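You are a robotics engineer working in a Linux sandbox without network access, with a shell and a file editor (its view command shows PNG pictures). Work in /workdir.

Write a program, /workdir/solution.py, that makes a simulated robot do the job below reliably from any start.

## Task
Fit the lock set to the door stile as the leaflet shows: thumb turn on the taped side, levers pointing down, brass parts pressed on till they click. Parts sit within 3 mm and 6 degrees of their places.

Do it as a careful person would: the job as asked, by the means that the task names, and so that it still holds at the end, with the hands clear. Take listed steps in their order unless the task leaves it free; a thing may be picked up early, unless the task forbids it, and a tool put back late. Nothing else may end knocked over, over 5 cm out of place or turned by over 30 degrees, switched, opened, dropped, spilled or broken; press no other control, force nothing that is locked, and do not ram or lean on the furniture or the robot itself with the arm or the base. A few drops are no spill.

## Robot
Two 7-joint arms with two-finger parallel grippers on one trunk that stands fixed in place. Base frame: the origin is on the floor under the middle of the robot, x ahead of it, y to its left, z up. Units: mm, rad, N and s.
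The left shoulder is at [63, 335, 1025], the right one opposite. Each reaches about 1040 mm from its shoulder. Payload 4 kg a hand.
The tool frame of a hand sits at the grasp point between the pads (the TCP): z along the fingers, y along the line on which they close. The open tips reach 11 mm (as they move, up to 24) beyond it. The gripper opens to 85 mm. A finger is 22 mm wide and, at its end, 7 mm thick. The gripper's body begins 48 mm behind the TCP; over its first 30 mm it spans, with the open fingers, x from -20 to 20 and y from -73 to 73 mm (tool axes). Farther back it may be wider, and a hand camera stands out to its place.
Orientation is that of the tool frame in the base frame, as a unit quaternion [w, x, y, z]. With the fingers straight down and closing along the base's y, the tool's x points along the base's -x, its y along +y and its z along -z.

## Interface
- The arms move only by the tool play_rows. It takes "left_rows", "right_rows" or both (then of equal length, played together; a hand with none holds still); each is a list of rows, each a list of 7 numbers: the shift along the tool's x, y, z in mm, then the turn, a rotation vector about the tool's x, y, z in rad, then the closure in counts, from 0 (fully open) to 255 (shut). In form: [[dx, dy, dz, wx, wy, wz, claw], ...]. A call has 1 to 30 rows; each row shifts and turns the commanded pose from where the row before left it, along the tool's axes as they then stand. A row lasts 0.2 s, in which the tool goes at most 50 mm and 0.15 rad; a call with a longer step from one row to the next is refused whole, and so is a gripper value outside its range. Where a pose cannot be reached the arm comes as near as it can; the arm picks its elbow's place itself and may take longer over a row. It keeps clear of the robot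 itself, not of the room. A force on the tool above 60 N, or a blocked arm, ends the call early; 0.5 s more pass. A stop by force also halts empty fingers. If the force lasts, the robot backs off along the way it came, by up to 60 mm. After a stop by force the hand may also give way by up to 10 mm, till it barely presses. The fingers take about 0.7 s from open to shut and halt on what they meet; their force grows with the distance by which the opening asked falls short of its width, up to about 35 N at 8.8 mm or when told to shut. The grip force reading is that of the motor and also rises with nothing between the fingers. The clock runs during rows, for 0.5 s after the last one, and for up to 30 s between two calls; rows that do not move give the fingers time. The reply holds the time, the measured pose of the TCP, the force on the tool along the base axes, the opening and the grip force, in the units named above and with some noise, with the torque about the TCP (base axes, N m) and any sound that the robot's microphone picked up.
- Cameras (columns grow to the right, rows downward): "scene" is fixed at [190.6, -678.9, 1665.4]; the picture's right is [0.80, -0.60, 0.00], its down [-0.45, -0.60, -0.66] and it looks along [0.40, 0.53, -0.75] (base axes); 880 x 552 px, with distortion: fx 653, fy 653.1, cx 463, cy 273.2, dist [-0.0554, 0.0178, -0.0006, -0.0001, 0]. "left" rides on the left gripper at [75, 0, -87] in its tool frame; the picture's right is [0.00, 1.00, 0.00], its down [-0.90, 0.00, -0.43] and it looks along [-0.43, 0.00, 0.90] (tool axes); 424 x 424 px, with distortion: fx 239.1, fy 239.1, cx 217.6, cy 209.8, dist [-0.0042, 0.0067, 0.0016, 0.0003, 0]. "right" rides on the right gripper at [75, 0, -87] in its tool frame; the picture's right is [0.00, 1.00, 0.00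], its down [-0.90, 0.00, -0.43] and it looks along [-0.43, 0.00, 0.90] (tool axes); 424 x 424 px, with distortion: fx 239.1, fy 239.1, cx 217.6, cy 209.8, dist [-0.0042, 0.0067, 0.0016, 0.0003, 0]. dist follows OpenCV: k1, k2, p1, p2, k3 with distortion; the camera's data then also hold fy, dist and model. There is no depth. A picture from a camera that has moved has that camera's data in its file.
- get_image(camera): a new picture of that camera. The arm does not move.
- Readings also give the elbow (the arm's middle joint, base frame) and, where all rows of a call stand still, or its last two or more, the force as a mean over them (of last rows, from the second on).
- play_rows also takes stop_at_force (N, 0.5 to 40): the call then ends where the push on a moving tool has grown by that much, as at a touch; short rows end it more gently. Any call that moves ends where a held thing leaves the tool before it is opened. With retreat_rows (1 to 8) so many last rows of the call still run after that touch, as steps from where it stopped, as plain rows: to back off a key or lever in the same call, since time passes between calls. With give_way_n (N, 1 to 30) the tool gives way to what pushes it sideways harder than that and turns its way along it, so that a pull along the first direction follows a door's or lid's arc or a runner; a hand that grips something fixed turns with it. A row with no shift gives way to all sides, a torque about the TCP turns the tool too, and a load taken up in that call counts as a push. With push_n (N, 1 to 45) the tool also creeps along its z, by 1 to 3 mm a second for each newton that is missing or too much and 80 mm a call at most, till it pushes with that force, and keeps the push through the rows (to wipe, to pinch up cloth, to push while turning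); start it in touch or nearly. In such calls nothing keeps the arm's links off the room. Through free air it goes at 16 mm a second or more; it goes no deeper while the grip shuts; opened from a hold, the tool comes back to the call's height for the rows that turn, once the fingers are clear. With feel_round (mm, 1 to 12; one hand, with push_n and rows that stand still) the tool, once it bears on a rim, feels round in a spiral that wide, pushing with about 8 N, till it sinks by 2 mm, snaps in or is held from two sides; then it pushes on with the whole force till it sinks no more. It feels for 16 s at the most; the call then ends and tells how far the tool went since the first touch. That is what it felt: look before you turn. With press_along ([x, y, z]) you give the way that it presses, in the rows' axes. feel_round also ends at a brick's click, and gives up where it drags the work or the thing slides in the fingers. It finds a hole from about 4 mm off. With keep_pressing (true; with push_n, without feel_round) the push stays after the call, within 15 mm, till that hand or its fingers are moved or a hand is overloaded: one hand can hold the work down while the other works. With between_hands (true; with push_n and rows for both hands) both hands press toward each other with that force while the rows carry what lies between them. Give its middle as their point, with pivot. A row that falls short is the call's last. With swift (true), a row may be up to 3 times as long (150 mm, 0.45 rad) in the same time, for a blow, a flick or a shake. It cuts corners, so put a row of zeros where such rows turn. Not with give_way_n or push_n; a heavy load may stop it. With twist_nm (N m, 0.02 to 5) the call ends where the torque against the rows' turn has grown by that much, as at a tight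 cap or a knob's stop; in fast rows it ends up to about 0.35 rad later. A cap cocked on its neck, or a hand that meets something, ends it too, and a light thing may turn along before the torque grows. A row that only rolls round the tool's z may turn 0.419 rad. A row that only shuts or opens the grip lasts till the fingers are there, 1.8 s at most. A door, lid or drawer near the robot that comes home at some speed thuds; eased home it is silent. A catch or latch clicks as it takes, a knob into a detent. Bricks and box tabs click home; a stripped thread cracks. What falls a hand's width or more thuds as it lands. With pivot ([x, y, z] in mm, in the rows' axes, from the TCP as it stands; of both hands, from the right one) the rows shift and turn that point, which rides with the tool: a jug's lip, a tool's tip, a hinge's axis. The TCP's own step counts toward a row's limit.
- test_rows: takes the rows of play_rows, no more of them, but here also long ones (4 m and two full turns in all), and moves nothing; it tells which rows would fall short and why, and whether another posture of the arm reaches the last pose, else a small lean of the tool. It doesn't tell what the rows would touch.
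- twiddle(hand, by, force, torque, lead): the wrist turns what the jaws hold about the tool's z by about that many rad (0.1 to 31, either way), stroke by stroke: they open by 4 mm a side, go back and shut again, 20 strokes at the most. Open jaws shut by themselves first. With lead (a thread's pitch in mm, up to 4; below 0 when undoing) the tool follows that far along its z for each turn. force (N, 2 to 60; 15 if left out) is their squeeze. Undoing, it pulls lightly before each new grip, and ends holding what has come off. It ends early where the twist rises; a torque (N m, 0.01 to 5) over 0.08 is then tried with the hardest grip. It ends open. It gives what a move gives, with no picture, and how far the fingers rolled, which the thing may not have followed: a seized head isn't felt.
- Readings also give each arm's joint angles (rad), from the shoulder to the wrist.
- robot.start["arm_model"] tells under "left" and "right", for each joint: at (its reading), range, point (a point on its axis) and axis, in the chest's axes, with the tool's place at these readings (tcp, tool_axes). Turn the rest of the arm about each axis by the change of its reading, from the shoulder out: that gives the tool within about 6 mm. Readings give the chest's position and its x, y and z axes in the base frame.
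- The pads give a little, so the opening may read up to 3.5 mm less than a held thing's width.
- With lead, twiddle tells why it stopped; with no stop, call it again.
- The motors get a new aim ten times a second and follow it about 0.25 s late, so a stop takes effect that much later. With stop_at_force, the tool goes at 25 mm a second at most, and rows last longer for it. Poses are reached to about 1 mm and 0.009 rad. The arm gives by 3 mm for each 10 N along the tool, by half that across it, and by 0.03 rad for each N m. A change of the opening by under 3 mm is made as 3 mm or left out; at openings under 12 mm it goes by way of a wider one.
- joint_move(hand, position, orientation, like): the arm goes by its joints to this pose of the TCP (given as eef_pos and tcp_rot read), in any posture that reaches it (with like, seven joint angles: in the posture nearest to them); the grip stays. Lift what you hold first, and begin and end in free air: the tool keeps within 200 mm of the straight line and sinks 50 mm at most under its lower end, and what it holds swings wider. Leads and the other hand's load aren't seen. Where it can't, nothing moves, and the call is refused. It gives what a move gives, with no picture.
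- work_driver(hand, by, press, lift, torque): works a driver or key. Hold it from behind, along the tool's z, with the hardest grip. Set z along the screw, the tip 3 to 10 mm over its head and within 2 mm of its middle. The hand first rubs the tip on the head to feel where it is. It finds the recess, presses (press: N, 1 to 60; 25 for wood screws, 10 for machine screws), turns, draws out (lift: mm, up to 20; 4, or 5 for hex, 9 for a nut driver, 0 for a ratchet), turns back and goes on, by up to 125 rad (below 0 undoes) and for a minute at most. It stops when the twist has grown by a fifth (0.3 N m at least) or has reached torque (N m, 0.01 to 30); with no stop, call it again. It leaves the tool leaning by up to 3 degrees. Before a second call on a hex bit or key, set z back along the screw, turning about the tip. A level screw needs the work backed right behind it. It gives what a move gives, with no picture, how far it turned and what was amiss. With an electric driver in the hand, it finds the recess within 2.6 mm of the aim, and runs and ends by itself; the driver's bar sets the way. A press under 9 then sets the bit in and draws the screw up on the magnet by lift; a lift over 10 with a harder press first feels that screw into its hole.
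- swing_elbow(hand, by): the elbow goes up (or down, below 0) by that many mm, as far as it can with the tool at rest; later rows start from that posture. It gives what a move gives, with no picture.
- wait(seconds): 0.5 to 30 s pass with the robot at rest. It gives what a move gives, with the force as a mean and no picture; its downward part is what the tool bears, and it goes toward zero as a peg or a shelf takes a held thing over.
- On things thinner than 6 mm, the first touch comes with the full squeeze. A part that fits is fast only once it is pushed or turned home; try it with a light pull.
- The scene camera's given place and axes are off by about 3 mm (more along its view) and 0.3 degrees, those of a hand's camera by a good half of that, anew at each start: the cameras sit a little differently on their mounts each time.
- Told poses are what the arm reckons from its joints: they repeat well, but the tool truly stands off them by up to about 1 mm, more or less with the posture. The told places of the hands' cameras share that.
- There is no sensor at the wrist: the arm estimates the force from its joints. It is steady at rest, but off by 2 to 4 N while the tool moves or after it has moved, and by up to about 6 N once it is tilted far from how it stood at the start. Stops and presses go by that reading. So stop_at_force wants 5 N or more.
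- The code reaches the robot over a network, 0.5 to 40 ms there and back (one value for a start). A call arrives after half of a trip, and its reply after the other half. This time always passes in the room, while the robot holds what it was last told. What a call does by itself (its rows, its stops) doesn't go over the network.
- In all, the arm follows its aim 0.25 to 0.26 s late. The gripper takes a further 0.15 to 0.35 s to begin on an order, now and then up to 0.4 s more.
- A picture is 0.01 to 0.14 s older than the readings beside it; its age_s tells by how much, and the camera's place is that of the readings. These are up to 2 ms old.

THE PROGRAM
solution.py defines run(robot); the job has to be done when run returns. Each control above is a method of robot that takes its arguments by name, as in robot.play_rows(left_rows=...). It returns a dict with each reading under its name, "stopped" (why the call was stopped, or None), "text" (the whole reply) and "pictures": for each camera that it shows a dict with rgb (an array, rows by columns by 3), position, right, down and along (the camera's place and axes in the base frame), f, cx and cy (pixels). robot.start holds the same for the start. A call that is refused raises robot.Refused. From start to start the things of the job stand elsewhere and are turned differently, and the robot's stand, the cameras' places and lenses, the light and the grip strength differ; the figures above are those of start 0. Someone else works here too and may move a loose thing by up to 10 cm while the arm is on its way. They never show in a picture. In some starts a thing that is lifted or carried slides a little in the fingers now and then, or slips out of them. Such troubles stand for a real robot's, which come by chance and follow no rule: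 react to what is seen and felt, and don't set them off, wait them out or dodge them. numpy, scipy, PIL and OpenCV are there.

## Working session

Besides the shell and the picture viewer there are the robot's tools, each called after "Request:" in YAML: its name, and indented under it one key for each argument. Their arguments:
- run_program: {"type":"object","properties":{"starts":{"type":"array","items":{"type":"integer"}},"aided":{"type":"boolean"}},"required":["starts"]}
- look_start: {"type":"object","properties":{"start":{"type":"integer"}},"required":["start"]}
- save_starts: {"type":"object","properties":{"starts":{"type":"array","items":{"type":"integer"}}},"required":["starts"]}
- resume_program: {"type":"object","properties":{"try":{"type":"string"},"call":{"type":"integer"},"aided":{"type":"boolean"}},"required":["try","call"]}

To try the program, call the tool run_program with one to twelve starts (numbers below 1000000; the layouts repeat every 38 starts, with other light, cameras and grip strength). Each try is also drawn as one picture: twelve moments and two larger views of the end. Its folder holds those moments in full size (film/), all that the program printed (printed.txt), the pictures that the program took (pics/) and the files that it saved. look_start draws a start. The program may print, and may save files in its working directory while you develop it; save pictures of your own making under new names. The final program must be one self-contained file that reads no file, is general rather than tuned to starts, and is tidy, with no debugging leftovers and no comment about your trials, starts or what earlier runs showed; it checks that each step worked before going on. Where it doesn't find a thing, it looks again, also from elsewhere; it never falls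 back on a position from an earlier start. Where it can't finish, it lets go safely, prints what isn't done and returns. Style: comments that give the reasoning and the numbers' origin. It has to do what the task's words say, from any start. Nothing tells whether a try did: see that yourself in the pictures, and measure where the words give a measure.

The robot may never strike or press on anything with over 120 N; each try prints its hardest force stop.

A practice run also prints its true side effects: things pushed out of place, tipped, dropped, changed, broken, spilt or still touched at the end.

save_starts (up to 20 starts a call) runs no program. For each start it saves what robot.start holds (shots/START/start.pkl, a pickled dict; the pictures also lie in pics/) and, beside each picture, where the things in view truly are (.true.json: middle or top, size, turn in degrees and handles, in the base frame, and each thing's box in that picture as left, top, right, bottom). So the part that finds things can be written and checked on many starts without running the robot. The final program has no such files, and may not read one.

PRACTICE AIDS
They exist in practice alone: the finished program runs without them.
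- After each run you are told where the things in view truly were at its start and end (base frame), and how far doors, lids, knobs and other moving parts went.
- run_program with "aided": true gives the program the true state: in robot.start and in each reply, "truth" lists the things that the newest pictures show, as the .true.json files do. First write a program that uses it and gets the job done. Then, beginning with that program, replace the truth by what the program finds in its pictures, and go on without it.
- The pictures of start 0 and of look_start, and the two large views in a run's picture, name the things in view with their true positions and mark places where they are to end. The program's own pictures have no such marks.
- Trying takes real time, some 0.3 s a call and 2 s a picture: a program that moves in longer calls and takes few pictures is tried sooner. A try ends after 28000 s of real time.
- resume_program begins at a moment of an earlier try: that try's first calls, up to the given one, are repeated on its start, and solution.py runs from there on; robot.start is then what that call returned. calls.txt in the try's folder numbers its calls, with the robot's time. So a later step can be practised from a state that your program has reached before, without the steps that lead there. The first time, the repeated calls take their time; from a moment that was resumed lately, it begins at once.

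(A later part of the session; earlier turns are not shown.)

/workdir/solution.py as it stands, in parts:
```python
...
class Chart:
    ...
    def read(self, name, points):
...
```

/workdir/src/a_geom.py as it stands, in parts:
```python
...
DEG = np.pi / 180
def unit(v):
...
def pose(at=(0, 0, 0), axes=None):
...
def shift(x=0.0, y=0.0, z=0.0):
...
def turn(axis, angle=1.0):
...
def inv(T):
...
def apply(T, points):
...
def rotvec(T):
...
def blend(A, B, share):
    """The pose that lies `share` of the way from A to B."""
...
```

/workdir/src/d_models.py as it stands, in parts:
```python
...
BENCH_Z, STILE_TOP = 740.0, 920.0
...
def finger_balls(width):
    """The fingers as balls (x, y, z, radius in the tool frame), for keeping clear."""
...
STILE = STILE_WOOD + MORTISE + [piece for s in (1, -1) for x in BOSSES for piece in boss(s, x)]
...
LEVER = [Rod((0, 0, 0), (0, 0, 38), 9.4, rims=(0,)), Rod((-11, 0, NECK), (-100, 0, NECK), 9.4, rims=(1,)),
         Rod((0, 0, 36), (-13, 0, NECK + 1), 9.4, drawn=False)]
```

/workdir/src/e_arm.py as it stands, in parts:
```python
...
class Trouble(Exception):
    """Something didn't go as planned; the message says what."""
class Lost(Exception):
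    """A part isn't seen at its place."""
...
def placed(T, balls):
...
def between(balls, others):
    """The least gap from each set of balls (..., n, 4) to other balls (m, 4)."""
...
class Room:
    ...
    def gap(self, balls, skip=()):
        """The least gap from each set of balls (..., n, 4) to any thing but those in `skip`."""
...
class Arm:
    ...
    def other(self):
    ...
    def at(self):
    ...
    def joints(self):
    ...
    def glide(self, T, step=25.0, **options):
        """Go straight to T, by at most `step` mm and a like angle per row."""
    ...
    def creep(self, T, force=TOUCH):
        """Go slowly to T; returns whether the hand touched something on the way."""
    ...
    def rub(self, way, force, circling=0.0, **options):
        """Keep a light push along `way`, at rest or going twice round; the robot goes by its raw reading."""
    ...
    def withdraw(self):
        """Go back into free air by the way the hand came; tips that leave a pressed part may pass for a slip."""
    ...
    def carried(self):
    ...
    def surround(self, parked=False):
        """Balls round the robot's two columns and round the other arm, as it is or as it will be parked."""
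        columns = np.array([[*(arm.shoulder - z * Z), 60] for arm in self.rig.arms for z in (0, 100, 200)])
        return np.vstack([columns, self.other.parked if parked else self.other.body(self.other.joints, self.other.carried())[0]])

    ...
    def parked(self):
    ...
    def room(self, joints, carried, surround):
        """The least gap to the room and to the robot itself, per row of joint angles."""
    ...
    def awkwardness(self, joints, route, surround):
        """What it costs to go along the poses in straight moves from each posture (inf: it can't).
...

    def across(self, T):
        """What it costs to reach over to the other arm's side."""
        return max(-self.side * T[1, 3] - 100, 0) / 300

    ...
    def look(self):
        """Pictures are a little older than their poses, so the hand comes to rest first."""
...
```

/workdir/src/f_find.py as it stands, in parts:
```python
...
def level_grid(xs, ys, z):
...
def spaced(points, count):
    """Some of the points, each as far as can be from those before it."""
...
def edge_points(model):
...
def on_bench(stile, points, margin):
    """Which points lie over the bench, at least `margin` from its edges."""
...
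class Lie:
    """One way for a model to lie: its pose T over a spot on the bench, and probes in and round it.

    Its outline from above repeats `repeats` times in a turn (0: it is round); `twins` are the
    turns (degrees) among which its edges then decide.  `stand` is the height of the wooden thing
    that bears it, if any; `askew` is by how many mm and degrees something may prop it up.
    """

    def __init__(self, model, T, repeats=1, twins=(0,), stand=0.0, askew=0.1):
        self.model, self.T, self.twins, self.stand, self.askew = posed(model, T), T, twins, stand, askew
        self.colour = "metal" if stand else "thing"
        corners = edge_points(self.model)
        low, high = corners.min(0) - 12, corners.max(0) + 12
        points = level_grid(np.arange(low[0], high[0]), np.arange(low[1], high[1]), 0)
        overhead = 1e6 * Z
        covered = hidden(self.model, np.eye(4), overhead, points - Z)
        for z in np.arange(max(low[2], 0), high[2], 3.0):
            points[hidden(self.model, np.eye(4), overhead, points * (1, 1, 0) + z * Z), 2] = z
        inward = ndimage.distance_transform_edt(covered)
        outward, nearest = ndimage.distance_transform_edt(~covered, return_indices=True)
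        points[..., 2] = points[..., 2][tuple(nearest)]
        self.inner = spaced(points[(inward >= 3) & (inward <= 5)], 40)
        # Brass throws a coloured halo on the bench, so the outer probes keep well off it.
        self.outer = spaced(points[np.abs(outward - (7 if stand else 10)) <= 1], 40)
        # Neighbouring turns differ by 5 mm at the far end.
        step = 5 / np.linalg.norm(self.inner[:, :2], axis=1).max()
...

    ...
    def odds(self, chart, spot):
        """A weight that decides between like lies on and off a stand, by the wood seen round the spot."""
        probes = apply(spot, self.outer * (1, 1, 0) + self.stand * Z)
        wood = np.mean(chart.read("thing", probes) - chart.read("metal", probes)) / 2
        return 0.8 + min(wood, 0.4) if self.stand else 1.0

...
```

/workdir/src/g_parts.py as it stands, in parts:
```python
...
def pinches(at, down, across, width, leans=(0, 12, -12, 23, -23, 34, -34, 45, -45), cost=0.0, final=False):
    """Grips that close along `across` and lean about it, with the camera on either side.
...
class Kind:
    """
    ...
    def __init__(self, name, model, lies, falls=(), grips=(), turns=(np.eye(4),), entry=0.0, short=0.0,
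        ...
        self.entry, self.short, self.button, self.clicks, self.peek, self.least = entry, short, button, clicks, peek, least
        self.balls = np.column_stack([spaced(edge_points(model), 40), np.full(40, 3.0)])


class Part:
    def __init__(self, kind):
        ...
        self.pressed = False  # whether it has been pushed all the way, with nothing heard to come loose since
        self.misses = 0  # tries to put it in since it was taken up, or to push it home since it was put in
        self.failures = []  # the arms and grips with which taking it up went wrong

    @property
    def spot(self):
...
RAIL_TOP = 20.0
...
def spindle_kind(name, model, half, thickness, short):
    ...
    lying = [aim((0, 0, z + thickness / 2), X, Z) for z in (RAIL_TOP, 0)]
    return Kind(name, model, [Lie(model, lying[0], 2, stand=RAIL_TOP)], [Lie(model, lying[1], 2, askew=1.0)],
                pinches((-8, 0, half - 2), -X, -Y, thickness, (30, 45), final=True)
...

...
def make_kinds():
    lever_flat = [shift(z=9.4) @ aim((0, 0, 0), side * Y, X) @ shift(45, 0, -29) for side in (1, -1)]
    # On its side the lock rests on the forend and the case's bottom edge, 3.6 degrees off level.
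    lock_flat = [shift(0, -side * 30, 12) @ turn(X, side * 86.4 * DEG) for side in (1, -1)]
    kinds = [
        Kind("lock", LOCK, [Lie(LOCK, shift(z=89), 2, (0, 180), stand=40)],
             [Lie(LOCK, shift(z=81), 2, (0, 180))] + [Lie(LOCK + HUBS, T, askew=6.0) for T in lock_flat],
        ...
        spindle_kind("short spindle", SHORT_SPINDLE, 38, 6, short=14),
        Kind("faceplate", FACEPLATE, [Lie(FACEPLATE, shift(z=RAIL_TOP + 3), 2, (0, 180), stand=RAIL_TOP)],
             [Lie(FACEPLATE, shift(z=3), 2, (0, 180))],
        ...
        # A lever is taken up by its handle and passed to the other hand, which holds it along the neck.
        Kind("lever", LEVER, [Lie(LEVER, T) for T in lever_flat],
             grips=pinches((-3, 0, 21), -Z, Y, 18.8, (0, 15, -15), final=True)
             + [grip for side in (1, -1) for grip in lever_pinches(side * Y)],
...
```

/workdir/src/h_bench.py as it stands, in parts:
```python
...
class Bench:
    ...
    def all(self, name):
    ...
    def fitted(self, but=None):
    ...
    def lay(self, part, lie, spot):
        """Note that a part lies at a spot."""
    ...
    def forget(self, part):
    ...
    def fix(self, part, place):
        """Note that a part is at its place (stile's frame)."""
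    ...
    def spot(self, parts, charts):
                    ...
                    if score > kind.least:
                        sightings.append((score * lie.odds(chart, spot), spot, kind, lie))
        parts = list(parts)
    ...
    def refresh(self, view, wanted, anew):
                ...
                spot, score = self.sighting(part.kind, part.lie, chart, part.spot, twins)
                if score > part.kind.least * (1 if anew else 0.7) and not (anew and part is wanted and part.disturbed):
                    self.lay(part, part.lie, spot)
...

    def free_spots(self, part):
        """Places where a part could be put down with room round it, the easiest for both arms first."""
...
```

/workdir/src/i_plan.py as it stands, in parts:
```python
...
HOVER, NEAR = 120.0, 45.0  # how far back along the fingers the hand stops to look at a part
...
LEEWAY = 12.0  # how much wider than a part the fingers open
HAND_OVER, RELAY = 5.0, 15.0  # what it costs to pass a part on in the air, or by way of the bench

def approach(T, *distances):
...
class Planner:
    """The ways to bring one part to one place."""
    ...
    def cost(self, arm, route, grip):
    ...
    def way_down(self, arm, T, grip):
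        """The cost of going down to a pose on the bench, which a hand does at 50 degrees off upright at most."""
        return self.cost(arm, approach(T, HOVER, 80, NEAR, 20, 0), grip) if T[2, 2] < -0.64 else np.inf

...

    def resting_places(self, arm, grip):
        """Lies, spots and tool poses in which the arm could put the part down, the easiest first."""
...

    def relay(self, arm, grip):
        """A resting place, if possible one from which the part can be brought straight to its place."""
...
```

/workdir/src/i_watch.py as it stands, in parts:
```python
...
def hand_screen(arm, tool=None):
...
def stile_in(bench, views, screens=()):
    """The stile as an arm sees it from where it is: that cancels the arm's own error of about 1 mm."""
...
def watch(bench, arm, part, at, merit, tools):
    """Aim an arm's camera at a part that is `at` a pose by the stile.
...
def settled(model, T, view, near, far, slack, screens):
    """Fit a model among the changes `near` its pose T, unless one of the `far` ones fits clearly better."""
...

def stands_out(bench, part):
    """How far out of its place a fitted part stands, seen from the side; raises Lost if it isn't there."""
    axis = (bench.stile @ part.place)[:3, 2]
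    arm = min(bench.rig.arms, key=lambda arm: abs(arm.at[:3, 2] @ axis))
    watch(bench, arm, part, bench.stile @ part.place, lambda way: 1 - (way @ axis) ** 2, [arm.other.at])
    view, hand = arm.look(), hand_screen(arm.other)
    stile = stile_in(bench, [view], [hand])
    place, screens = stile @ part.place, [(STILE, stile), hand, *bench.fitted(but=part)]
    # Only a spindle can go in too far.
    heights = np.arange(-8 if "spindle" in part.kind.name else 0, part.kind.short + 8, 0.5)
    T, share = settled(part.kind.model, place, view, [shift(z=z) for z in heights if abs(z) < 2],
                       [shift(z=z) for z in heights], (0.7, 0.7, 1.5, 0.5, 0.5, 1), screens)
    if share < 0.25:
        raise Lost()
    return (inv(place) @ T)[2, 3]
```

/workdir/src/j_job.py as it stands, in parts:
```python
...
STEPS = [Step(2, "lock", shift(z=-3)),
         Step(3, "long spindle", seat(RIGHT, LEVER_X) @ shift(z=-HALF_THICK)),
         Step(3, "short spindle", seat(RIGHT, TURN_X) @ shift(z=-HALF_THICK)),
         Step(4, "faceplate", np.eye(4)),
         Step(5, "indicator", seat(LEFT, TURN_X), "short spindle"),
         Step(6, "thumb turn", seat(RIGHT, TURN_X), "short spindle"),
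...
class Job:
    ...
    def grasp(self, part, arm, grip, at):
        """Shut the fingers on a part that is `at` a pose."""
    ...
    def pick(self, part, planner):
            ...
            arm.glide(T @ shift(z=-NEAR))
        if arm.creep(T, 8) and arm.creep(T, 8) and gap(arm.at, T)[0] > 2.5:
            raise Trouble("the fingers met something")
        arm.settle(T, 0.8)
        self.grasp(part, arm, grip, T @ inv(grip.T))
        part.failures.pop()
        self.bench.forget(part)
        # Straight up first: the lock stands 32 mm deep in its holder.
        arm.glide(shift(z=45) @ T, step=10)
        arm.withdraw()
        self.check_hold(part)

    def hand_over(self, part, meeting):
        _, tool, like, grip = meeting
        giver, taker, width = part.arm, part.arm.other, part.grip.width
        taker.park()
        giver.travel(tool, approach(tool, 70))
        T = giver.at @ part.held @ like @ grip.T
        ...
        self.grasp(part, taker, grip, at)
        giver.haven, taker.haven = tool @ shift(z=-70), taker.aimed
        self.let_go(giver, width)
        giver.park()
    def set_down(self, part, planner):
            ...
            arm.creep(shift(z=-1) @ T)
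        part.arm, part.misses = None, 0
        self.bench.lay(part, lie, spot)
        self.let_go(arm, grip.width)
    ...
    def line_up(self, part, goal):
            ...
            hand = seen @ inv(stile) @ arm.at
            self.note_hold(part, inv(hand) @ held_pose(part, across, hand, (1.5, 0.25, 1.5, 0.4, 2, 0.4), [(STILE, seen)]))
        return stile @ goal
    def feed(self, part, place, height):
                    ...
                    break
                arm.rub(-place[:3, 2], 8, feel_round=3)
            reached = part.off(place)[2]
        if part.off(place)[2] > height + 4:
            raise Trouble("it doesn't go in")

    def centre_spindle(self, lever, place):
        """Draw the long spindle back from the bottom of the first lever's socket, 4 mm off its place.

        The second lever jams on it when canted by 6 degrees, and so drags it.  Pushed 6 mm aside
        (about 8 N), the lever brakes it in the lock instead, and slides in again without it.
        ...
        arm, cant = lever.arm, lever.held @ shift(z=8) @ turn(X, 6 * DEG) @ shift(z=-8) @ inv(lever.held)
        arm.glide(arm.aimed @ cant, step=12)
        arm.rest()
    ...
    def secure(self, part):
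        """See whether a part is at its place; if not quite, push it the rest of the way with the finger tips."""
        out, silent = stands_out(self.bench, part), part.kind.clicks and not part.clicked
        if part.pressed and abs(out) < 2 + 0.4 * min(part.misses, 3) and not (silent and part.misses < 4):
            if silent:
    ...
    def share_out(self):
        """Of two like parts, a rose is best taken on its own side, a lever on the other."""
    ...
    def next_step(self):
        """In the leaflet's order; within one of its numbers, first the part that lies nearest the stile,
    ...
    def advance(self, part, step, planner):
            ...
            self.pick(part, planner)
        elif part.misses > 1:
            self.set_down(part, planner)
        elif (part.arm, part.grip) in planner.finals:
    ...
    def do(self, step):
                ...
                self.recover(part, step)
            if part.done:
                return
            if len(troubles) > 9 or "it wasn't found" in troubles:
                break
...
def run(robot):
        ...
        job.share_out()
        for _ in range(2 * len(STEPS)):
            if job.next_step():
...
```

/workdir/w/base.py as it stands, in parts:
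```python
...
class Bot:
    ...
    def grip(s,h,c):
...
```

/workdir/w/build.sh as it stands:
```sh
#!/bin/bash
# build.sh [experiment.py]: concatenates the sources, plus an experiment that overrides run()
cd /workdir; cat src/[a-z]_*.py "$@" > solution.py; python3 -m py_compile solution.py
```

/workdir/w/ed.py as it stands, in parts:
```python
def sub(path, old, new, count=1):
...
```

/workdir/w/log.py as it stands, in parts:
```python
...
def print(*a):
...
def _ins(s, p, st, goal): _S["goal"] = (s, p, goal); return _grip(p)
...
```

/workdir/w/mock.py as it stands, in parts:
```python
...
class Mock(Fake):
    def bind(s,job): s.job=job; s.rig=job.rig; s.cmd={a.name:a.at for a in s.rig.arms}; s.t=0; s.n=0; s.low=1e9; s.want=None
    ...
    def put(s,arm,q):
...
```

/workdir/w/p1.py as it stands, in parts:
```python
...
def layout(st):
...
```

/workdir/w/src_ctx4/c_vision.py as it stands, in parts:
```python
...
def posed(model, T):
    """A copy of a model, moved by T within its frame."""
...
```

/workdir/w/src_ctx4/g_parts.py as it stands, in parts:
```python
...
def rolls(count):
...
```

```bash
cd /workdir/w; cat > e20.py <<'EOF'
from ed import *
J = '../src/j_job.py'
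# --- ratchet
between(J, '''        The second lever jams on it when canted by 6 degrees''', '''        arm.glide(arm.aimed @ cant, step=12)''',
'''        The second lever jams on it when canted by 9 degrees, and so drags it; canted about a point
        between socket and pads, it puts no side load on it.  Pushed 6 mm aside (about 8 N), the
        lever brakes it in the lock instead, and slides in again without it.
        """
        pivot = lever.held @ shift(z=24)
        arm, cant = lever.arm, pivot @ turn(X, 9 * DEG) @ inv(pivot)
''')
# --- squaring up after feeling round
sub(J, '''                arm.rub(-place[:3, 2], 8, feel_round=3)
''', '''                arm.rub(-place[:3, 2], 8, feel_round=3)
                # Feeling round leans the hand by up to 7 degrees; that is undone about the mouth.
                mouth = place @ shift(z=part.kind.mouth)
                lean = rotvec(inv(mouth) @ arm.at @ part.held) * (1, 1, 0)
                arm.glide(mouth @ turn(-lean) @ inv(mouth) @ arm.aimed, step=6)
''')
sub(J, "(1.5, 0.25, 1.5, 0.4, 2, 0.4)", "(1.5, 0.25, 1.5, 0.1, 2, 0.1)")
sub('../src/g_parts.py', '''        self.balls = np.column_stack([spaced(edge_points(model), 40), np.full(40, 3.0)])
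''', '''        self.balls = np.column_stack([spaced(edge_points(model), 40), np.full(40, 3.0)])
        self.mouth = entry - 5 + self.balls[:, 2].min()  # how far from its place its front first touches
''')
# --- lies on stands, and doubted lies
F = '../src/f_find.py'
sub(F, '''    turns (degrees) among which its edges then decide.  `stand` is the height of the wooden thing
    that bears it, if any; `askew` is by how many mm and degrees something may prop it up.''',
'''    turns (degrees) among which its edges then decide.  `stand` is the height of the wooden thing
    that bears it, if any, and `wood` the share of its surround which that fills; `askew` is by how
    many mm and degrees something may prop it up.''')
sub(F, '''stand=0.0, askew=0.1):
        self.model, self.T, self.twins, self.stand, self.askew = posed(model, T), T, twins, stand, askew
''', '''stand=0.0, wood=0.0, askew=0.1):
        self.model, self.T, self.twins = posed(model, T), T, twins
        self.stand, self.wood, self.askew = stand, wood, askew
''')
sub(F, "return 0.8 + min(wood, 0.4) if self.stand else 1.0", "return 0.6 + min(0.6 * wood / self.wood, 0.6) if self.stand else 1.0")
G = '../src/g_parts.py'
sub(G, "2, stand=RAIL_TOP)], [Lie(model, lying[1], 2, askew=1.0)]", "2, stand=RAIL_TOP, wood=0.9)], [Lie(model, lying[1], 2, askew=5.0)]")
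sub(G, "(0, 180), stand=40)]", "(0, 180), stand=40, wood=0.45)]")
sub(G, "(0, 180), stand=RAIL_TOP)]", "(0, 180), stand=RAIL_TOP, wood=0.55)]")
sub(G, '''        self.failures = []  # the arms and grips with which taking it up went wrong
''', '''        self.failures = []  # the arms and grips with which taking it up went wrong
        self.doubts = []  # the lies that the fingers didn't bear out
''')
B = '../src/h_bench.py'
sub(B, '''                        sightings.append((score * lie.odds(chart, spot), spot, kind, lie))''',
'''                        doubts = sum(part.doubts.count(lie) for part in parts)
                        sightings.append((score * lie.odds(chart, spot) * 0.7 ** doubts, spot, kind, lie))''')
between(B, '''    def free_spots(self, part):''', None, '''    def free_spots(self, part, lie):
        """Spots where a part could lie with room round it, by places, the easiest for both arms first."""
        places = apply(self.stile, level_grid(np.arange(-205, 150, 35), np.arange(-420, 421, 35), -180).reshape(-1, 3))
        places[:, 2] = BENCH_Z
        for place in places[np.argsort(cdist(places, [arm.shoulder for arm in self.rig.arms]).max(1))]:
            spots = np.array([pose(place) @ roll for roll in rolls(12)])
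            balls = np.array([placed(spot @ lie.T, part.kind.balls) for spot in spots])
            yield spots[(self.room.gap(balls, skip=[part, "bench"]) > 20) & on_bench(self.stile, balls[..., :3], 25).all(1)]
''')
P = '../src/i_plan.py'
between(P, '''    def resting_places(self, arm, grip):''', '''    def relay(self''', '''    def way_out(self, arm):
        """Poses by which a part that has just been gripped is lifted, and then one in free air.

        It goes straight up by 45 mm, as the lock stands 32 mm deep in its holder, but first aside
        where a fitted part overhangs it.
        """
        def crowding(route):
            poses = [blend(a, b, share) for a, b in zip([arm.aimed] + route, route) for share in np.linspace(0.1, 1, 10)]
            gaps = self.room.gap(np.array([placed(T, arm.carried()) for T in poses]), skip=["bench"])
            return np.maximum(3 - gaps, 0).sum() + gap(route[0], route[1])[0] / 10

        return min(([shift(z=3) @ arm.aimed, shift(*aside, 3) @ arm.aimed, shift(*aside, 45) @ arm.aimed, shift(*aside) @ arm.haven]
                    for aside in (far * roll[:2, 0] for far in (0, 30, 60, 90) for roll in rolls(12 if far else 1))), key=crowding)

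    def resting_places(self, arm, grip):
        """Lies, spots and tool poses in which the arm could put the part down, the easiest first."""
        for lie in self.kind.lies + self.kind.falls:
            hold = min((lie.T @ like @ grip.T for like in self.kind.turns), key=lambda T: T[2, 2])
            for spots in self.bench.free_spots(self.part, lie) if hold[2, 2] < UPRIGHT and not lie.stand else ():
                costs = [self.way_down(arm, spot @ hold, grip) for spot in spots]
                yield from [(lie, spots[i], spots[i] @ hold) for i in np.argsort(costs)[:3] if costs[i] < 2]

''')
sub(P, '''        """The cost of going down to a pose on the bench, which a hand does at 50 degrees off upright at most."""
        return self.cost(arm, approach(T, HOVER, 80, NEAR, 20, 0), grip) if T[2, 2] < -0.64 else np.inf''',
'''        """The cost of going down to a pose on the bench."""
        return self.cost(arm, approach(T, HOVER, 80, NEAR, 20, 0), grip) if T[2, 2] < UPRIGHT else np.inf''')
sub(P, '''HAND_OVER, RELAY =''', '''UPRIGHT = -np.cos(50 * DEG)  # a hand goes down to the bench at 50 degrees off upright at most
HAND_OVER, RELAY =''')
sub(J, '''        if arm.creep(T, 8) and arm.creep(T, 8) and gap(arm.at, T)[0] > 2.5:
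            raise Trouble("the fingers met something")''', '''        part.doubts.append(part.lie)
        if arm.creep(T, 8) and arm.creep(T, 8) and gap(arm.at, T)[0] > 2.5:
            raise Trouble("the fingers met something")''')
sub(J, '''        part.failures.pop()
        self.bench.forget(part)
        # Straight up first: the lock stands 32 mm deep in its holder.
        arm.glide(shift(z=45) @ T, step=10)
        arm.withdraw()''', '''        part.failures.pop()
        part.doubts.clear()
        self.bench.forget(part)
        *_, aside, up, arm.haven = planner.way_out(arm)
        if gap(arm.aimed, aside)[0] > 10:
            arm.glide(shift(z=3) @ arm.aimed)
            arm.glide(aside, step=8)
        arm.glide(up, step=10)
        arm.withdraw()''')
sub(B, "and not (anew and part is wanted and part.disturbed)", "and not (anew and part is wanted and (part.disturbed or part.doubts))")
sub(J, '''        giver, taker, width = part.arm, part.arm.other, part.grip.width
''', '''        giver, taker, width = part.arm, part.arm.other, part.grip.width
        part.misses += 1
''')
sub(J, '''        giver.haven, taker.haven = tool @ shift(z=-70), taker.aimed
''', '''        part.misses, giver.haven, taker.haven = 0, tool @ shift(z=-70), taker.aimed
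''')
sub(J, "        part.arm, part.misses = None, 0\n        self.bench.lay", "        part.arm, part.misses, part.disturbed = None, 0, True\n        self.bench.lay")
sub(G, "# tries to put it in since it was taken up, or to push it home since it was put in", "# tries to pass it on or put it in since it was gripped, or to push it home since")
# --- pops
sub(J, "        elif part.misses > 1:\n", "        elif part.misses > 1 or \"pop\" in self.rig.sounds:\n")
sub(J, '''            if part.done:
                return
''', '''            if part.done or (part.arm is None and "pop" in self.rig.sounds):
                return
''')
sub(J, "range(2 * len(STEPS))", "range(3 * len(STEPS))")
# --- secure
sub(J, '''        out, silent = stands_out(self.bench, part), part.kind.clicks and not part.clicked
''', '''        out, silent = stands_out(self.bench, part) if part.pressed else 0, part.kind.clicks and not part.clicked
''')
W = '../src/i_watch.py'
between(W, 'def stands_out(bench, part):', None, '''def stands_out(bench, part):
    """How far out of its place a fitted part stands, seen from the side; raises Lost if it isn't there.

    Steel may be as bright as the bench behind it, so it is looked for from up to three sides.
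    """
    axis, tried = (bench.stile @ part.place)[:3, 2], []
    # Only a spindle can go in too far.
    heights = np.arange(-8, part.kind.short + 8, 0.5) if "spindle" in part.kind.name else np.arange(0, part.kind.entry, 0.5)
    for _ in range(3):
        arm = min(bench.rig.arms, key=lambda arm: abs(arm.at[:3, 2] @ axis))
        watch(bench, arm, part, bench.stile @ part.place,
              lambda way: (1 - (way @ axis) ** 2) * all(way @ before < 0.85 for before in tried), [arm.other.at])
        view, hand = arm.look(), hand_screen(arm.other)
        stile = stile_in(bench, [view], [hand])
        place, screens = stile @ part.place, [(STILE, stile), hand, *bench.fitted(but=part)]
        T, share = settled(part.kind.model, place, view, [shift(z=z) for z in heights if abs(z) < 2],
                           [shift(z=z) for z in heights], (0.7, 0.7, 1.5, 0.5, 0.5, 1), screens)
        if share > 0.25:
            return (inv(place) @ T)[2, 3]
        tried.append(unit(view.eye - place[:3, 3]))
    raise Lost()


''')
A = '../src/e_arm.py'
sub(A, '''        """Balls round the robot's two columns and round the other arm, as it is or as it will be parked."""
        columns = np.array([[*(arm.shoulder - z * Z), 60] for arm in self.rig.arms for z in (0, 100, 200)])
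        return np.vstack([columns, self.other''', '''        """Balls round the other arm, as it is or as it will be parked, and round the robot's two columns.

        One more fills the space behind and between the shoulders, where the robot won't take an elbow.
        """
        columns = np.array([[*(arm.shoulder - z * Z), 60] for arm in self.rig.arms for z in (0, 100, 200)])
        behind = [*(self.chest + (-140, 0, 300)), 85]
        return np.vstack([columns, behind, self.other''')
EOF
cat ed.py; cp -r ../src ../src_bak8
```

```text
def sub(path, old, new, count=1):
    path='/workdir/src/'+path if '/' not in path else path
    s=open(path).read(); assert old in s,(path,old[:60]); open(path,'w').write(s.replace(old,new,count))
def between(path, a, b, new):
    path='/workdir/src/'+path if '/' not in path else path
    s=open(path).read(); i=s.index(a); j=s.index(b,i) if b else len(s); open(path,'w').write(s[:i]+new+s[j:])
```

```bash
cd /workdir/w; cat >> e20.py <<'EOF'
sub(G, "        self.doubts = []  # the lies that the fingers didn't bear out\n", "        self.doubted = False  # whether the fingers last shut on nothing, so that it may lie lower than it seemed\n")
sub(B, '''                        doubts = sum(part.doubts.count(lie) for part in parts)
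                        sightings.append((score * lie.odds(chart, spot) * 0.7 ** doubts, spot, kind, lie))''',
'''                        doubt = 0.7 if lie.stand and any(part.doubted for part in parts if part.kind is kind) else 1
                        sightings.append((score * lie.odds(chart, spot) * doubt, spot, kind, lie))''')
sub(B, "(part.disturbed or part.doubts)", "(part.disturbed or part.doubted)")
sub(J, "        part.doubts.append(part.lie)\n", "        part.doubted = False\n")
sub(J, '''        self.grasp(part, arm, grip, T @ inv(grip.T))
        part.failures.pop()
        part.doubts.clear()
''', '''        part.doubted = True
        self.grasp(part, arm, grip, T @ inv(grip.T))
        part.doubted = False
        part.failures.pop()
''')
EOF
PYTHONPATH=. python3 e20.py && cd .. && bash w/build.sh && sed -n 1,60p w/mock.py | cut -c1-170; cat w/t2.py | cut -c1-200
```

```text
# kinematic mock: whole job without vision, to catch planning errors
import p1, dev, sys, time
from dev import *
class Mock(Fake):
    def bind(s,job): s.job=job; s.rig=job.rig; s.cmd={a.name:a.at for a in s.rig.arms}; s.t=0; s.n=0; s.low=1e9; s.want=None
    def out(s,heard=None): r=s.rig.reading; r['stopped']=None; r['heard']=heard; r['time']=s.t; s.n+=1; return r
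    def put(s,arm,q):
        a=arm.aimed; setj(arm,q); arm.aimed=a
    def play_rows(s,left_rows=None,right_rows=None,**o):
        arm=s.rig.arms[0 if left_rows else 1]; rows=left_rows or right_rows
        for r in rows:
            assert np.linalg.norm(r[:3])<=50 and np.linalg.norm(r[3:6])<=.15
            s.cmd[arm.name]=T=s.cmd[arm.name]@shift(*r[:3])@turn(r[3:6])
            q,ok=arm.follow(arm.joints[None],T)
            if not ok[0]: print('   !! row falls short',arm.name,T[:3,3],q[0])
            s.put(arm,q[0]); s.t+=.2
        s.t+=.5; w=85*(1-rows[-1][6]/255)
        if rows[-1][6]==255: w=s.want.get(arm.name,0) if s.want else 0
        s.rig.reading[arm.name+'_gripper_width']=w
        return s.out('snap' if o.get('stop_at_force',0)>19 else None)
    def joint_move(s,hand,position,orientation,like):
        arm=s.rig.arms[hand=='right']
        if len(arm.load): P=arm.chain(np.linspace(arm.joints,like,12))[2][:,:3,3]; s.high=max(getattr(s,'high',0),P[:,2].max()); s.over=max(getattr(s,'over',-999),s.rig.r
        if len(arm.load) and os.environ.get('H') and (P[:,2].max()>1130 or s.rig.room.overhang(P).max()>0): print('  high',[p.kind.name for p in s.job.bench.parts if p.ar
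        pass; s.t+=3*np.abs(arm.joints-like).max()+.5; s.put(arm,np.array(like)); s.cmd[hand]=qpose(position,orientation); return s.out()
    def get_image(s,camera):
        arm=s.rig.arms[camera=='right']; C=arm.at@MOUNT; p=dict(s.start0['pictures'][camera]); p.update(position=C[:3,3],right=C[:3,0],along=C[:3,2]); return {'pictures':
dev.fit=lambda m,T,*a,**k:(T,.6); dev.scan=lambda m,T,*a,**k:T
Bench.refresh=lambda *a,**k:None
_g=Job.grasp
def g(s,part,arm,grip,at): s.rig.robot.want[arm.name]=grip.width; _g(s,part,arm,grip,at)
Job.grasp=g
_l=Job.let_go
def l(s,arm,w): s.rig.robot.want[arm.name]=0; _l(s,arm,w)
Job.let_go=l
_w=dev.watch
def w(bench,arm,part,at,merit,tools):
    _w(bench,arm,part,at,merit,tools); e=(arm.at@arm.mount)[:3,3]; m=apply(at,part.kind.balls[:,:3]).mean(0)
    if os.environ.get('V') or merit(unit(e-m))<.6: print('   watch',arm.name,part.kind.name,'held' if part.arm else 'fitted','merit %.2f'%merit(unit(e-m)),unit(e-m))
dev.watch=w
p1.Fake=Mock
for st in map(int,sys.argv[1:]):
    t=time.time(); job=p1.layout(st); r=job.rig.robot; r.start0=dict(r.start); r.bind(job); r.want={}
    for a in job.rig.arms: r.put(a,a.joints); a.aimed=a.haven=a.at; r.cmd[a.name]=a.at
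    job.share_out()
    try:
        while job.next_step():
            s=job.next_step()
            if job.parts[s].at is None: job.bench.fix(job.parts[s],s.place); job.parts[s].done=True; continue
            job.do(s)
        for a in job.rig.arms: a.park()
    except Trouble as e: print('STOP',e)
    print(st,'sim %.0f calls %d cpu %.0f high %.0f over %.0f carry %.0f'%(r.t,r.n,time.time()-t,r.high,r.over,r.carry),flush=True)
import sys; args=sys.argv[1:]; sys.argv=sys.argv[:1]
from mock import *
name=args[0]
for st in map(int,args[1:]):
    t=time.time(); job=p1.layout(st); r=job.rig.robot; r.start0=dict(r.start); r.bind(job); r.want={}; b=job.bench
    for a in job.rig.arms: r.put(a,a.joints); a.aimed=a.haven=a.at; r.cmd[a.name]=a.at
    job.share_out(); rng=np.random.default_rng(st); ev=[]
    for s in STEPS:
        if s.title==name: break
        b.forget(job.parts[s]); b.fix(job.parts[s],s.place); job.parts[s].done=True
    part=job.parts[s]; p0=part.spot[:3,3]; b.forget(part); lies=[l for l in part.kind.lies+part.kind.falls if not l.stand]
    for k in range(300):
        lie=lies[rng.integers(len(lies))]
        if name=='lock' and lie is lies[0]: continue
        p=p0+rng.uniform(0,1)*(b.stile[:3,3]-p0)*(1,1,0)+np.r_[rng.normal(size=2)*40,0]; spot=pose(p)@turn(Z,rng.uniform(0,6.3))
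        if b.room.gap(placed(spot@lie.T,part.kind.balls),skip=['bench'])>0: break
    b.lay(part,lie,spot)
    for n in ('pick','hand_over','set_down','insert'):
        def mk(n,f): return lambda *a,**k:(ev.append(n[:4]+(':'+a[0].arm.name[0] if a[0].arm else '')),f(*a,**k))[1]
        setattr(job,n,mk(n,getattr(job,n)))
    try: job.do(s)
    except Trouble as e: ev.append('STOP')
    print(st,'lie',(part.kind.lies+part.kind.falls).index(lie),(p-b.stile[:3,3])[:2].round(),round(yaw_of(spot)/DEG),' '.join(ev[:9]),'cpu %.0f'%(time.time()-t),flush=True)
```

```bash
cd /workdir/w; cat > t3.py <<'EOF'
# mock: every part is set down once after it has been taken up
import sys; args=sys.argv[1:]; sys.argv=sys.argv[:1]
from mock import *
_wo=Planner.way_out
def wo(s,arm):
    t=time.time(); r=_wo(s,arm)
    if gap(r[0],r[1])[0]>1: print('  aside',s.kind.name,(r[1]-r[0])[:2,3].round(),'%.1fs'%(time.time()-t))
    return r
Planner.way_out=wo
for st in map(int,args):
    t=time.time(); job=p1.layout(st); r=job.rig.robot; r.start0=dict(r.start); r.bind(job); r.want={}; ev=[]
    for a in job.rig.arms: r.put(a,a.joints); a.aimed=a.haven=a.at; r.cmd[a.name]=a.at
    job.share_out(); once=set(); _ins=job.insert
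    def ins(part,step,goal):
        if part in once: return _ins(part,step,goal)
        once.add(part); part.misses=2
    job.insert=ins; _sd=job.set_down
    def sd(part,pl):
        t=time.time()
        try: _sd(part,pl); ev.append('%s:%d %.0fs'%(part.kind.name[:5],(part.kind.lies+part.kind.falls).index(part.lie),time.time()-t))
        except Trouble: ev.append(part.kind.name[:5]+':NO %.0fs'%(time.time()-t)); part.misses=0
    job.set_down=sd
    try:
        while job.next_step(): job.do(job.next_step())
    except Trouble as e: print('STOP',e)
    print(st,' '.join(ev),'cpu %.0f'%(time.time()-t),flush=True)
EOF
(timeout 560 python3 t3.py 24 25 26 > t3a.txt 2>&1 &) ; timeout 560 python3 t3.py 28 29 30 > t3b.txt 2>&1; sleep 10; cat t3a.txt t3b.txt | cut -c1-250
```

```text
  aside lock [-45. -78.] 0.5s
  aside short spindle [-90.   0.] 0.5s
  aside faceplate [78. 45.] 0.5s
   !! row falls short right [ 765.37 -347.47  786.13] [-0.09  1.37  0.37  0.28 -0.61  1.61  1.96]
   !! row falls short right [ 771.86 -343.72  786.13] [-0.11  1.45  0.37  0.08 -0.62  1.7   1.89]
   !! row falls short right [ 778.36 -339.97  786.13] [-0.11  1.47  0.38  0.04 -0.63  1.71  1.87]
   !! row falls short right [ 778.36 -339.97  794.53] [-0.11  1.44  0.4   0.09 -0.64  1.7   1.88]
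   !! row falls short right [ 778.36 -339.97  802.93] [-0.11  1.43  0.42  0.07 -0.66  1.72  1.87]
   !! row falls short right [ 778.36 -339.97  811.33] [-0.07  1.35  0.45  0.26 -0.68  1.64  1.94]
   !! row falls short right [ 778.36 -339.97  819.73] [-0.12  1.43  0.46  0.01 -0.71  1.78  1.85]
   !! row falls short right [ 778.36 -339.97  828.13] [-0.12  1.42  0.49  0.02 -0.73  1.79  1.85]
   !! row falls short right [ 779.2  -344.33  838.26] [-0.02  1.22  0.53  0.31 -0.72  1.59  2.04]
   !! row falls short right [ 780.05 -348.68  848.39] [ 0.02  1.14  0.57  0.34 -0.72  1.52  2.13]
   !! row falls short right [ 780.9  -353.04  858.52] [ 0.02  1.13  0.61  0.38 -0.75  1.53  2.14]
   !! row falls short right [ 781.74 -357.39  868.65] [ 0.07  1.08  0.7   0.38 -0.79  1.51  2.22]
   !! row falls short right [ 782.59 -361.75  878.78] [ 0.13  1.03  0.79  0.38 -0.83  1.51  2.24]
   !! row falls short right [ 783.44 -366.1   888.91] [-0.19  1.32  0.76 -0.07 -1.02  1.94  1.81]
   !! row falls short right [ 784.28 -370.46  899.04] [-0.16  1.24  0.85  0.08 -1.09  1.91  1.88]
24 lock:1 0s long :NO 1s short:NO 1s facep:NO 0s indic:0 0s thumb:0 1s rose:0 1s rose:0 6s lever:NO 0s lever:NO 0s cpu 64
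  aside lock [-45. -78.] 0.5s
  aside short spindle [-90.   0.] 0.6s
   !! row falls short right [ 362.11 -412.27  784.73] [ 0.5   0.64  0.34  2.46  1.44  0.32 -2.94]
   !! row falls short right [ 354.61 -412.27  784.73] [ 0.52  0.64  0.36  2.48  1.49  0.31 -3.  ]
   !! row falls short right [ 347.11 -412.27  784.73] [ 0.53  0.64  0.36  2.5   1.54  0.31 -3.07]
   !! row falls short right [ 339.61 -412.27  784.73] [ 0.54  0.64  0.36  2.53  1.6   0.31 -3.14]
   !! row falls short right [ 332.11 -412.27  784.73] [ 0.54  0.64  0.35  2.55  1.66  0.32 -3.21]
   !! row falls short right [ 324.61 -412.27  784.73] [ 0.53  0.64  0.34  2.57  1.72  0.33 -3.27]
   !! row falls short right [ 324.61 -412.27  793.13] [ 0.56  0.6   0.37  2.57  1.61  0.31 -3.16]
   !! row falls short right [ 324.61 -412.27  801.53] [ 0.58  0.57  0.39  2.57  1.51  0.31 -3.04]
   !! row falls short right [ 324.61 -412.27  809.93] [ 0.58  0.53  0.39  2.56  1.39  0.33 -2.91]
   !! row falls short right [ 324.61 -412.27  818.33] [ 0.57  0.49  0.37  2.55  1.3   0.36 -2.8 ]
   !! row falls short right [ 324.61 -412.27  826.73] [ 0.55  0.45  0.35  2.55  1.21  0.4  -2.71]
   !! row falls short right [ 322.54 -405.06  834.1 ] [ 0.56  0.42  0.31  2.54  1.13  0.44 -2.65]
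   !! row falls short right [ 320.47 -397.85  841.46] [ 0.57  0.39  0.28  2.53  1.05  0.49 -2.6 ]
   !! row falls short right [ 318.41 -390.64  848.83] [ 0.58  0.36  0.25  2.51  0.98  0.53 -2.56]
   !! row falls short right [ 316.34 -383.43  856.2 ] [ 0.59  0.33  0.22  2.5   0.92  0.58 -2.52]
   !! row falls short right [ 314.27 -376.22  863.56] [ 0.6   0.3   0.19  2.49  0.87  0.62 -2.49]
   !! row falls short right [ 312.2  -369.01  870.93] [ 0.62  0.28  0.17  2.47  0.82  0.67 -2.47]
   !! row falls short right [ 310.14 -361.8   878.29] [ 0.63  0.25  0.15  2.46  0.77  0.71 -2.45]
  aside faceplate [78. 45.] 0.6s
   !! row falls short left [478.38  32.28 862.3 ] [-0.73  1.53 -1.19  2.03 -0.49  0.16  2.25]
   !! row falls short left [477.46  32.21 862.3 ] [-0.74  1.57 -1.22  2.07 -0.5   0.08  2.26]
   !! row falls short left [477.46  32.21 862.3 ] [-0.74  1.57 -1.22  2.07 -0.5   0.08  2.26]
   !! row falls short left [477.46  32.21 862.3 ] [-0.74  1.57 -1.22  2.07 -0.5   0.08  2.26]
   !! row falls short left [477.46  33.71 862.3 ] [-0.74  1.57 -1.22  2.07 -0.5   0.08  2.26]
   !! row falls short left [477.46  35.21 862.3 ] [-0.75  1.56 -1.21  2.07 -0.5   0.09  2.26]
   !! row falls short left [477.46  36.71 862.3 ] [-0.75  1.56 -1.21  2.07 -0.5   0.09  2.26]
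   !! row falls short left [477.46  36.71 862.3 ] [-0.75  1.56 -1.21  2.07 -0.5   0.09  2.26]
   !! row falls short left [477.46  36.71 862.3 ] [-0.75  1.56 -1.21  2.07 -0.5   0.09  2.26]
   !! row falls short left [478.38  36.78 862.3 ] [-0.74  1.53 -1.18  2.03 -0.5   0.18  2.25]
25 lock:1 0s long :NO 1s short:NO 1s facep:NO 1s indic:0 1s thumb:0 4s rose:0 3s rose:0 1s lever:NO 0s lever:NO 0s cpu 64
  aside lock [ 45. -78.] 0.5s
  aside short spindle [-78.  45.] 0.5s
  aside faceplate [90.  0.] 0.5s
26 lock:1 0s short:NO 1s long :NO 1s facep:NO 1s indic:0 3s thumb:0 3s rose:0 6s rose:0 4s lever:NO 0s lever:NO 0s cpu 63
  aside lock [  0. -90.] 0.5s
  aside short spindle [-78.  45.] 0.5s
  aside faceplate [90.  0.] 0.5s
28 lock:1 0s long :NO 1s short:NO 1s facep:NO 1s indic:0 4s thumb:0 2s rose:0 6s rose:0 1s lever:NO 0s lever:NO 0s cpu 61
  aside lock [-45. -78.] 0.5s
  aside short spindle [-90.   0.] 0.6s
  aside faceplate [78. 45.] 0.6s
29 lock:1 0s long :NO 1s short:NO 1s facep:NO 1s indic:0 1s thumb:0 1s rose:0 6s rose:0 1s lever:NO 0s lever:NO 0s cpu 70
  aside lock [-45. -78.] 0.5s
  aside short spindle [-90.   0.] 0.5s
  aside faceplate [90.  0.] 0.5s
  aside lever [ 15. -26.] 0.5s
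30 lock:1 0s long :NO 1s short:NO 1s facep:NO 1s indic:0 2s thumb:0 11s thumb:0 0s rose:0 1s rose:0 1s lever:NO 0s lever:NO 0s cpu 64
```

```bash
cd /workdir/w; cat > e21.py <<'EOF'
from ed import *
P = 'i_plan.py'; J = 'j_job.py'; G = 'g_parts.py'
between(P, '''        def crowding(route):''', '''    def resting_places''', '''        def route(aside):
            return [shift(z=3) @ arm.aimed, shift(*aside, 3) @ arm.aimed, shift(*aside, 45) @ arm.aimed, shift(*aside) @ arm.haven]

        def crowding(aside):
            """How much nearer to things it comes than it is now."""
            poses = [blend(a, b, share) for a, b in itertools.pairwise([arm.aimed] + route(aside)) for share in np.linspace(0, 1, 10)]
            gaps = self.room.gap(np.array([placed(T, arm.carried()) for T in poses]), skip=["bench"])
            return np.maximum(min(gaps[0] - 2, 2) - gaps, 0).sum()

        def cost(aside):
            strain = arm.awkwardness(arm.joints[None], route(aside), arm.surround())[0] if aside.any() else 0
            return crowding(aside) + strain + np.linalg.norm(aside) / 30

        asides = [far * roll[:2, 0] for far in (30, 60, 90) for roll in rolls(12)] if crowding(np.zeros(2)) else []
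        return route(min([np.zeros(2)] + asides, key=cost))

''')
sub(P, '''key=lambda T: T[2, 2])
''', '''key=lambda T: T[2, 2])
            # Fingers that reach past the part meet the bench first, and it falls the last few mm.
            hold[2, 3] += max(4.5 - placed(hold, finger_balls(grip.width))[:, 2].min(), 0)
''')
sub(G, '''        Kind("lever", LEVER, [Lie(LEVER, T) for T in lever_flat],
             grips=pinches(''', '''        Kind("lever", LEVER, [Lie(LEVER, T) for T in lever_flat], [Lie(LEVER, lever_propped, askew=6.0)],
             pinches(''')
sub(G, '''    # On its side the lock rests''', '''    lever_propped = shift(45, 0, 3.7) @ turn(Y, -23 * DEG)  # on the socket's rim and the handle's end
    # On its side the lock rests''')
EOF
PYTHONPATH=. python3 e21.py && cd .. && bash w/build.sh && cd w && python3 - <<'EOF'
from dev import *
k=make_kinds()['lever']; p=edge_points(k.falls[0].model); print(p.min(0),p.max(0), p[p[:,2]<1.5][:,0].round())
EOF
(timeout 560 python3 t3.py 24 25 26 > t3a.txt 2>&1 &) ; timeout 560 python3 t3.py 28 29 30 > t3b.txt 2>&1; sleep 20; cat t3a.txt t3b.txt | cut -c1-250 | awk '!/short right|short left/ || n++<4'
```

```text
[-69.54  -9.37   0.08] [53.65  9.4  52.57] [ 39.  37.  36.  36.  37.  39. -62. -62. -63.]
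24 lock:1 0s long :1 1s short:1 3s facep:1 1s indic:0 1s thumb:0 1s rose:0 1s rose:0 7s lever:2 4s lever:2 2s cpu 70
   !! row falls short left [478.38  32.28 862.34] [-0.73  1.53 -1.19  2.03 -0.49  0.16  2.25]
   !! row falls short left [477.46  32.2  862.34] [-0.74  1.57 -1.22  2.07 -0.5   0.08  2.26]
   !! row falls short left [477.46  32.2  862.34] [-0.74  1.57 -1.22  2.07 -0.5   0.08  2.26]
   !! row falls short left [477.46  32.2  862.34] [-0.74  1.57 -1.22  2.07 -0.5   0.08  2.26]
25 lock:1 0s long :1 1s short:1 2s facep:1 2s indic:0 1s thumb:0 3s rose:0 4s rose:0 1s lever:2 7s lever:2 1s cpu 86
26 lock:1 0s short:1 4s long :1 5s facep:1 5s indic:0 3s thumb:0 4s rose:0 7s rose:0 3s lever:2 4s lever:2 2s cpu 82
28 lock:1 0s long :1 6s short:1 1s facep:1 7s indic:0 4s thumb:0 4s rose:0 8s rose:0 1s lever:2 3s lever:2 0s cpu 75
29 lock:1 0s long :1 1s short:1 1s facep:1 1s indic:0 2s thumb:0 1s rose:0 5s rose:0 1s lever:2 2s lever:2 0s cpu 69
30 lock:1 0s long :1 2s short:1 2s facep:1 2s indic:0 2s thumb:0 10s thumb:0 0s rose:0 1s rose:0 1s lever:2 4s lever:2 1s cpu 84
```

```bash
cd /workdir/w; cat > e22.py <<'EOF'
from ed import *
J = 'j_job.py'
sub(J, '''        pivot = lever.held @ shift(z=24)
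        arm, cant = lever.arm, pivot @ turn(X, 9 * DEG) @ inv(pivot)
''', '''        arm, pivot = lever.arm, lever.held @ shift(z=24)
        cant = min((pivot @ turn(X, angle * DEG) @ inv(pivot) for angle in (9, -9)), key=lambda cant: arm.strain([arm.aimed @ cant]))
''')
sub('e_arm.py', '''    def across(self, T):''', '''    def strain(self, route):
        """The cost of a route from the present posture."""
        return self.awkwardness(self.joints[None], route, self.surround())[0]

    def across(self, T):''')
sub('i_plan.py', '''            strain = arm.awkwardness(arm.joints[None], route(aside), arm.surround())[0] if aside.any() else 0
            return crowding(aside) + strain + np.linalg.norm(aside) / 30
''', '''            return crowding(aside) + (arm.strain(route(aside)) + np.linalg.norm(aside) / 30 if aside.any() else 0)
''')
EOF
PYTHONPATH=. python3 e22.py && cd .. && bash w/build.sh && cd w && cat > t4.py <<'EOF'
import sys; sys.argv=sys.argv[:1]
from mock import *
_wo=Planner.way_out
def wo(s,arm):
    t=time.time(); r=_wo(s,arm); print('  aside',s.kind.name,(r[1]-r[0])[:2,3].round(),'%.1fs'%(time.time()-t)); return r
Planner.way_out=wo
for li in (0,1):
    job=p1.layout(28); r=job.rig.robot; r.start0=dict(r.start); r.bind(job); r.want={}; b=job.bench
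    for a in job.rig.arms: r.put(a,a.joints); a.aimed=a.haven=a.at; r.cmd[a.name]=a.at
    job.share_out()
    for s in STEPS[:-1]: b.forget(job.parts[s]); b.fix(job.parts[s],s.place); job.parts[s].done=True
    part=job.parts[STEPS[-1]]; b.lay(part,part.kind.lies[li],pose((587,-185,740))@turn(Z,12*DEG)); print(b.stile[:3,3])
    job.do(STEPS[-1])
EOF
python3 t4.py; timeout 500 python3 mock.py 25 | cut -c1-150 | tail -4
```

```text
[ 620. -100.  920.]
  aside lever [  0. -60.] 0.7s
[ 620. -100.  920.]
  aside lever [ 26. -15.] 0.7s
25 sim 917 calls 541 cpu 34 high 1090 over -68 carry 83
```

```bash
cd /workdir; bash w/build.sh w/log.py; python3 -c "import ast;ast.parse(open('solution.py').read())"
```

```text
(no output)
```

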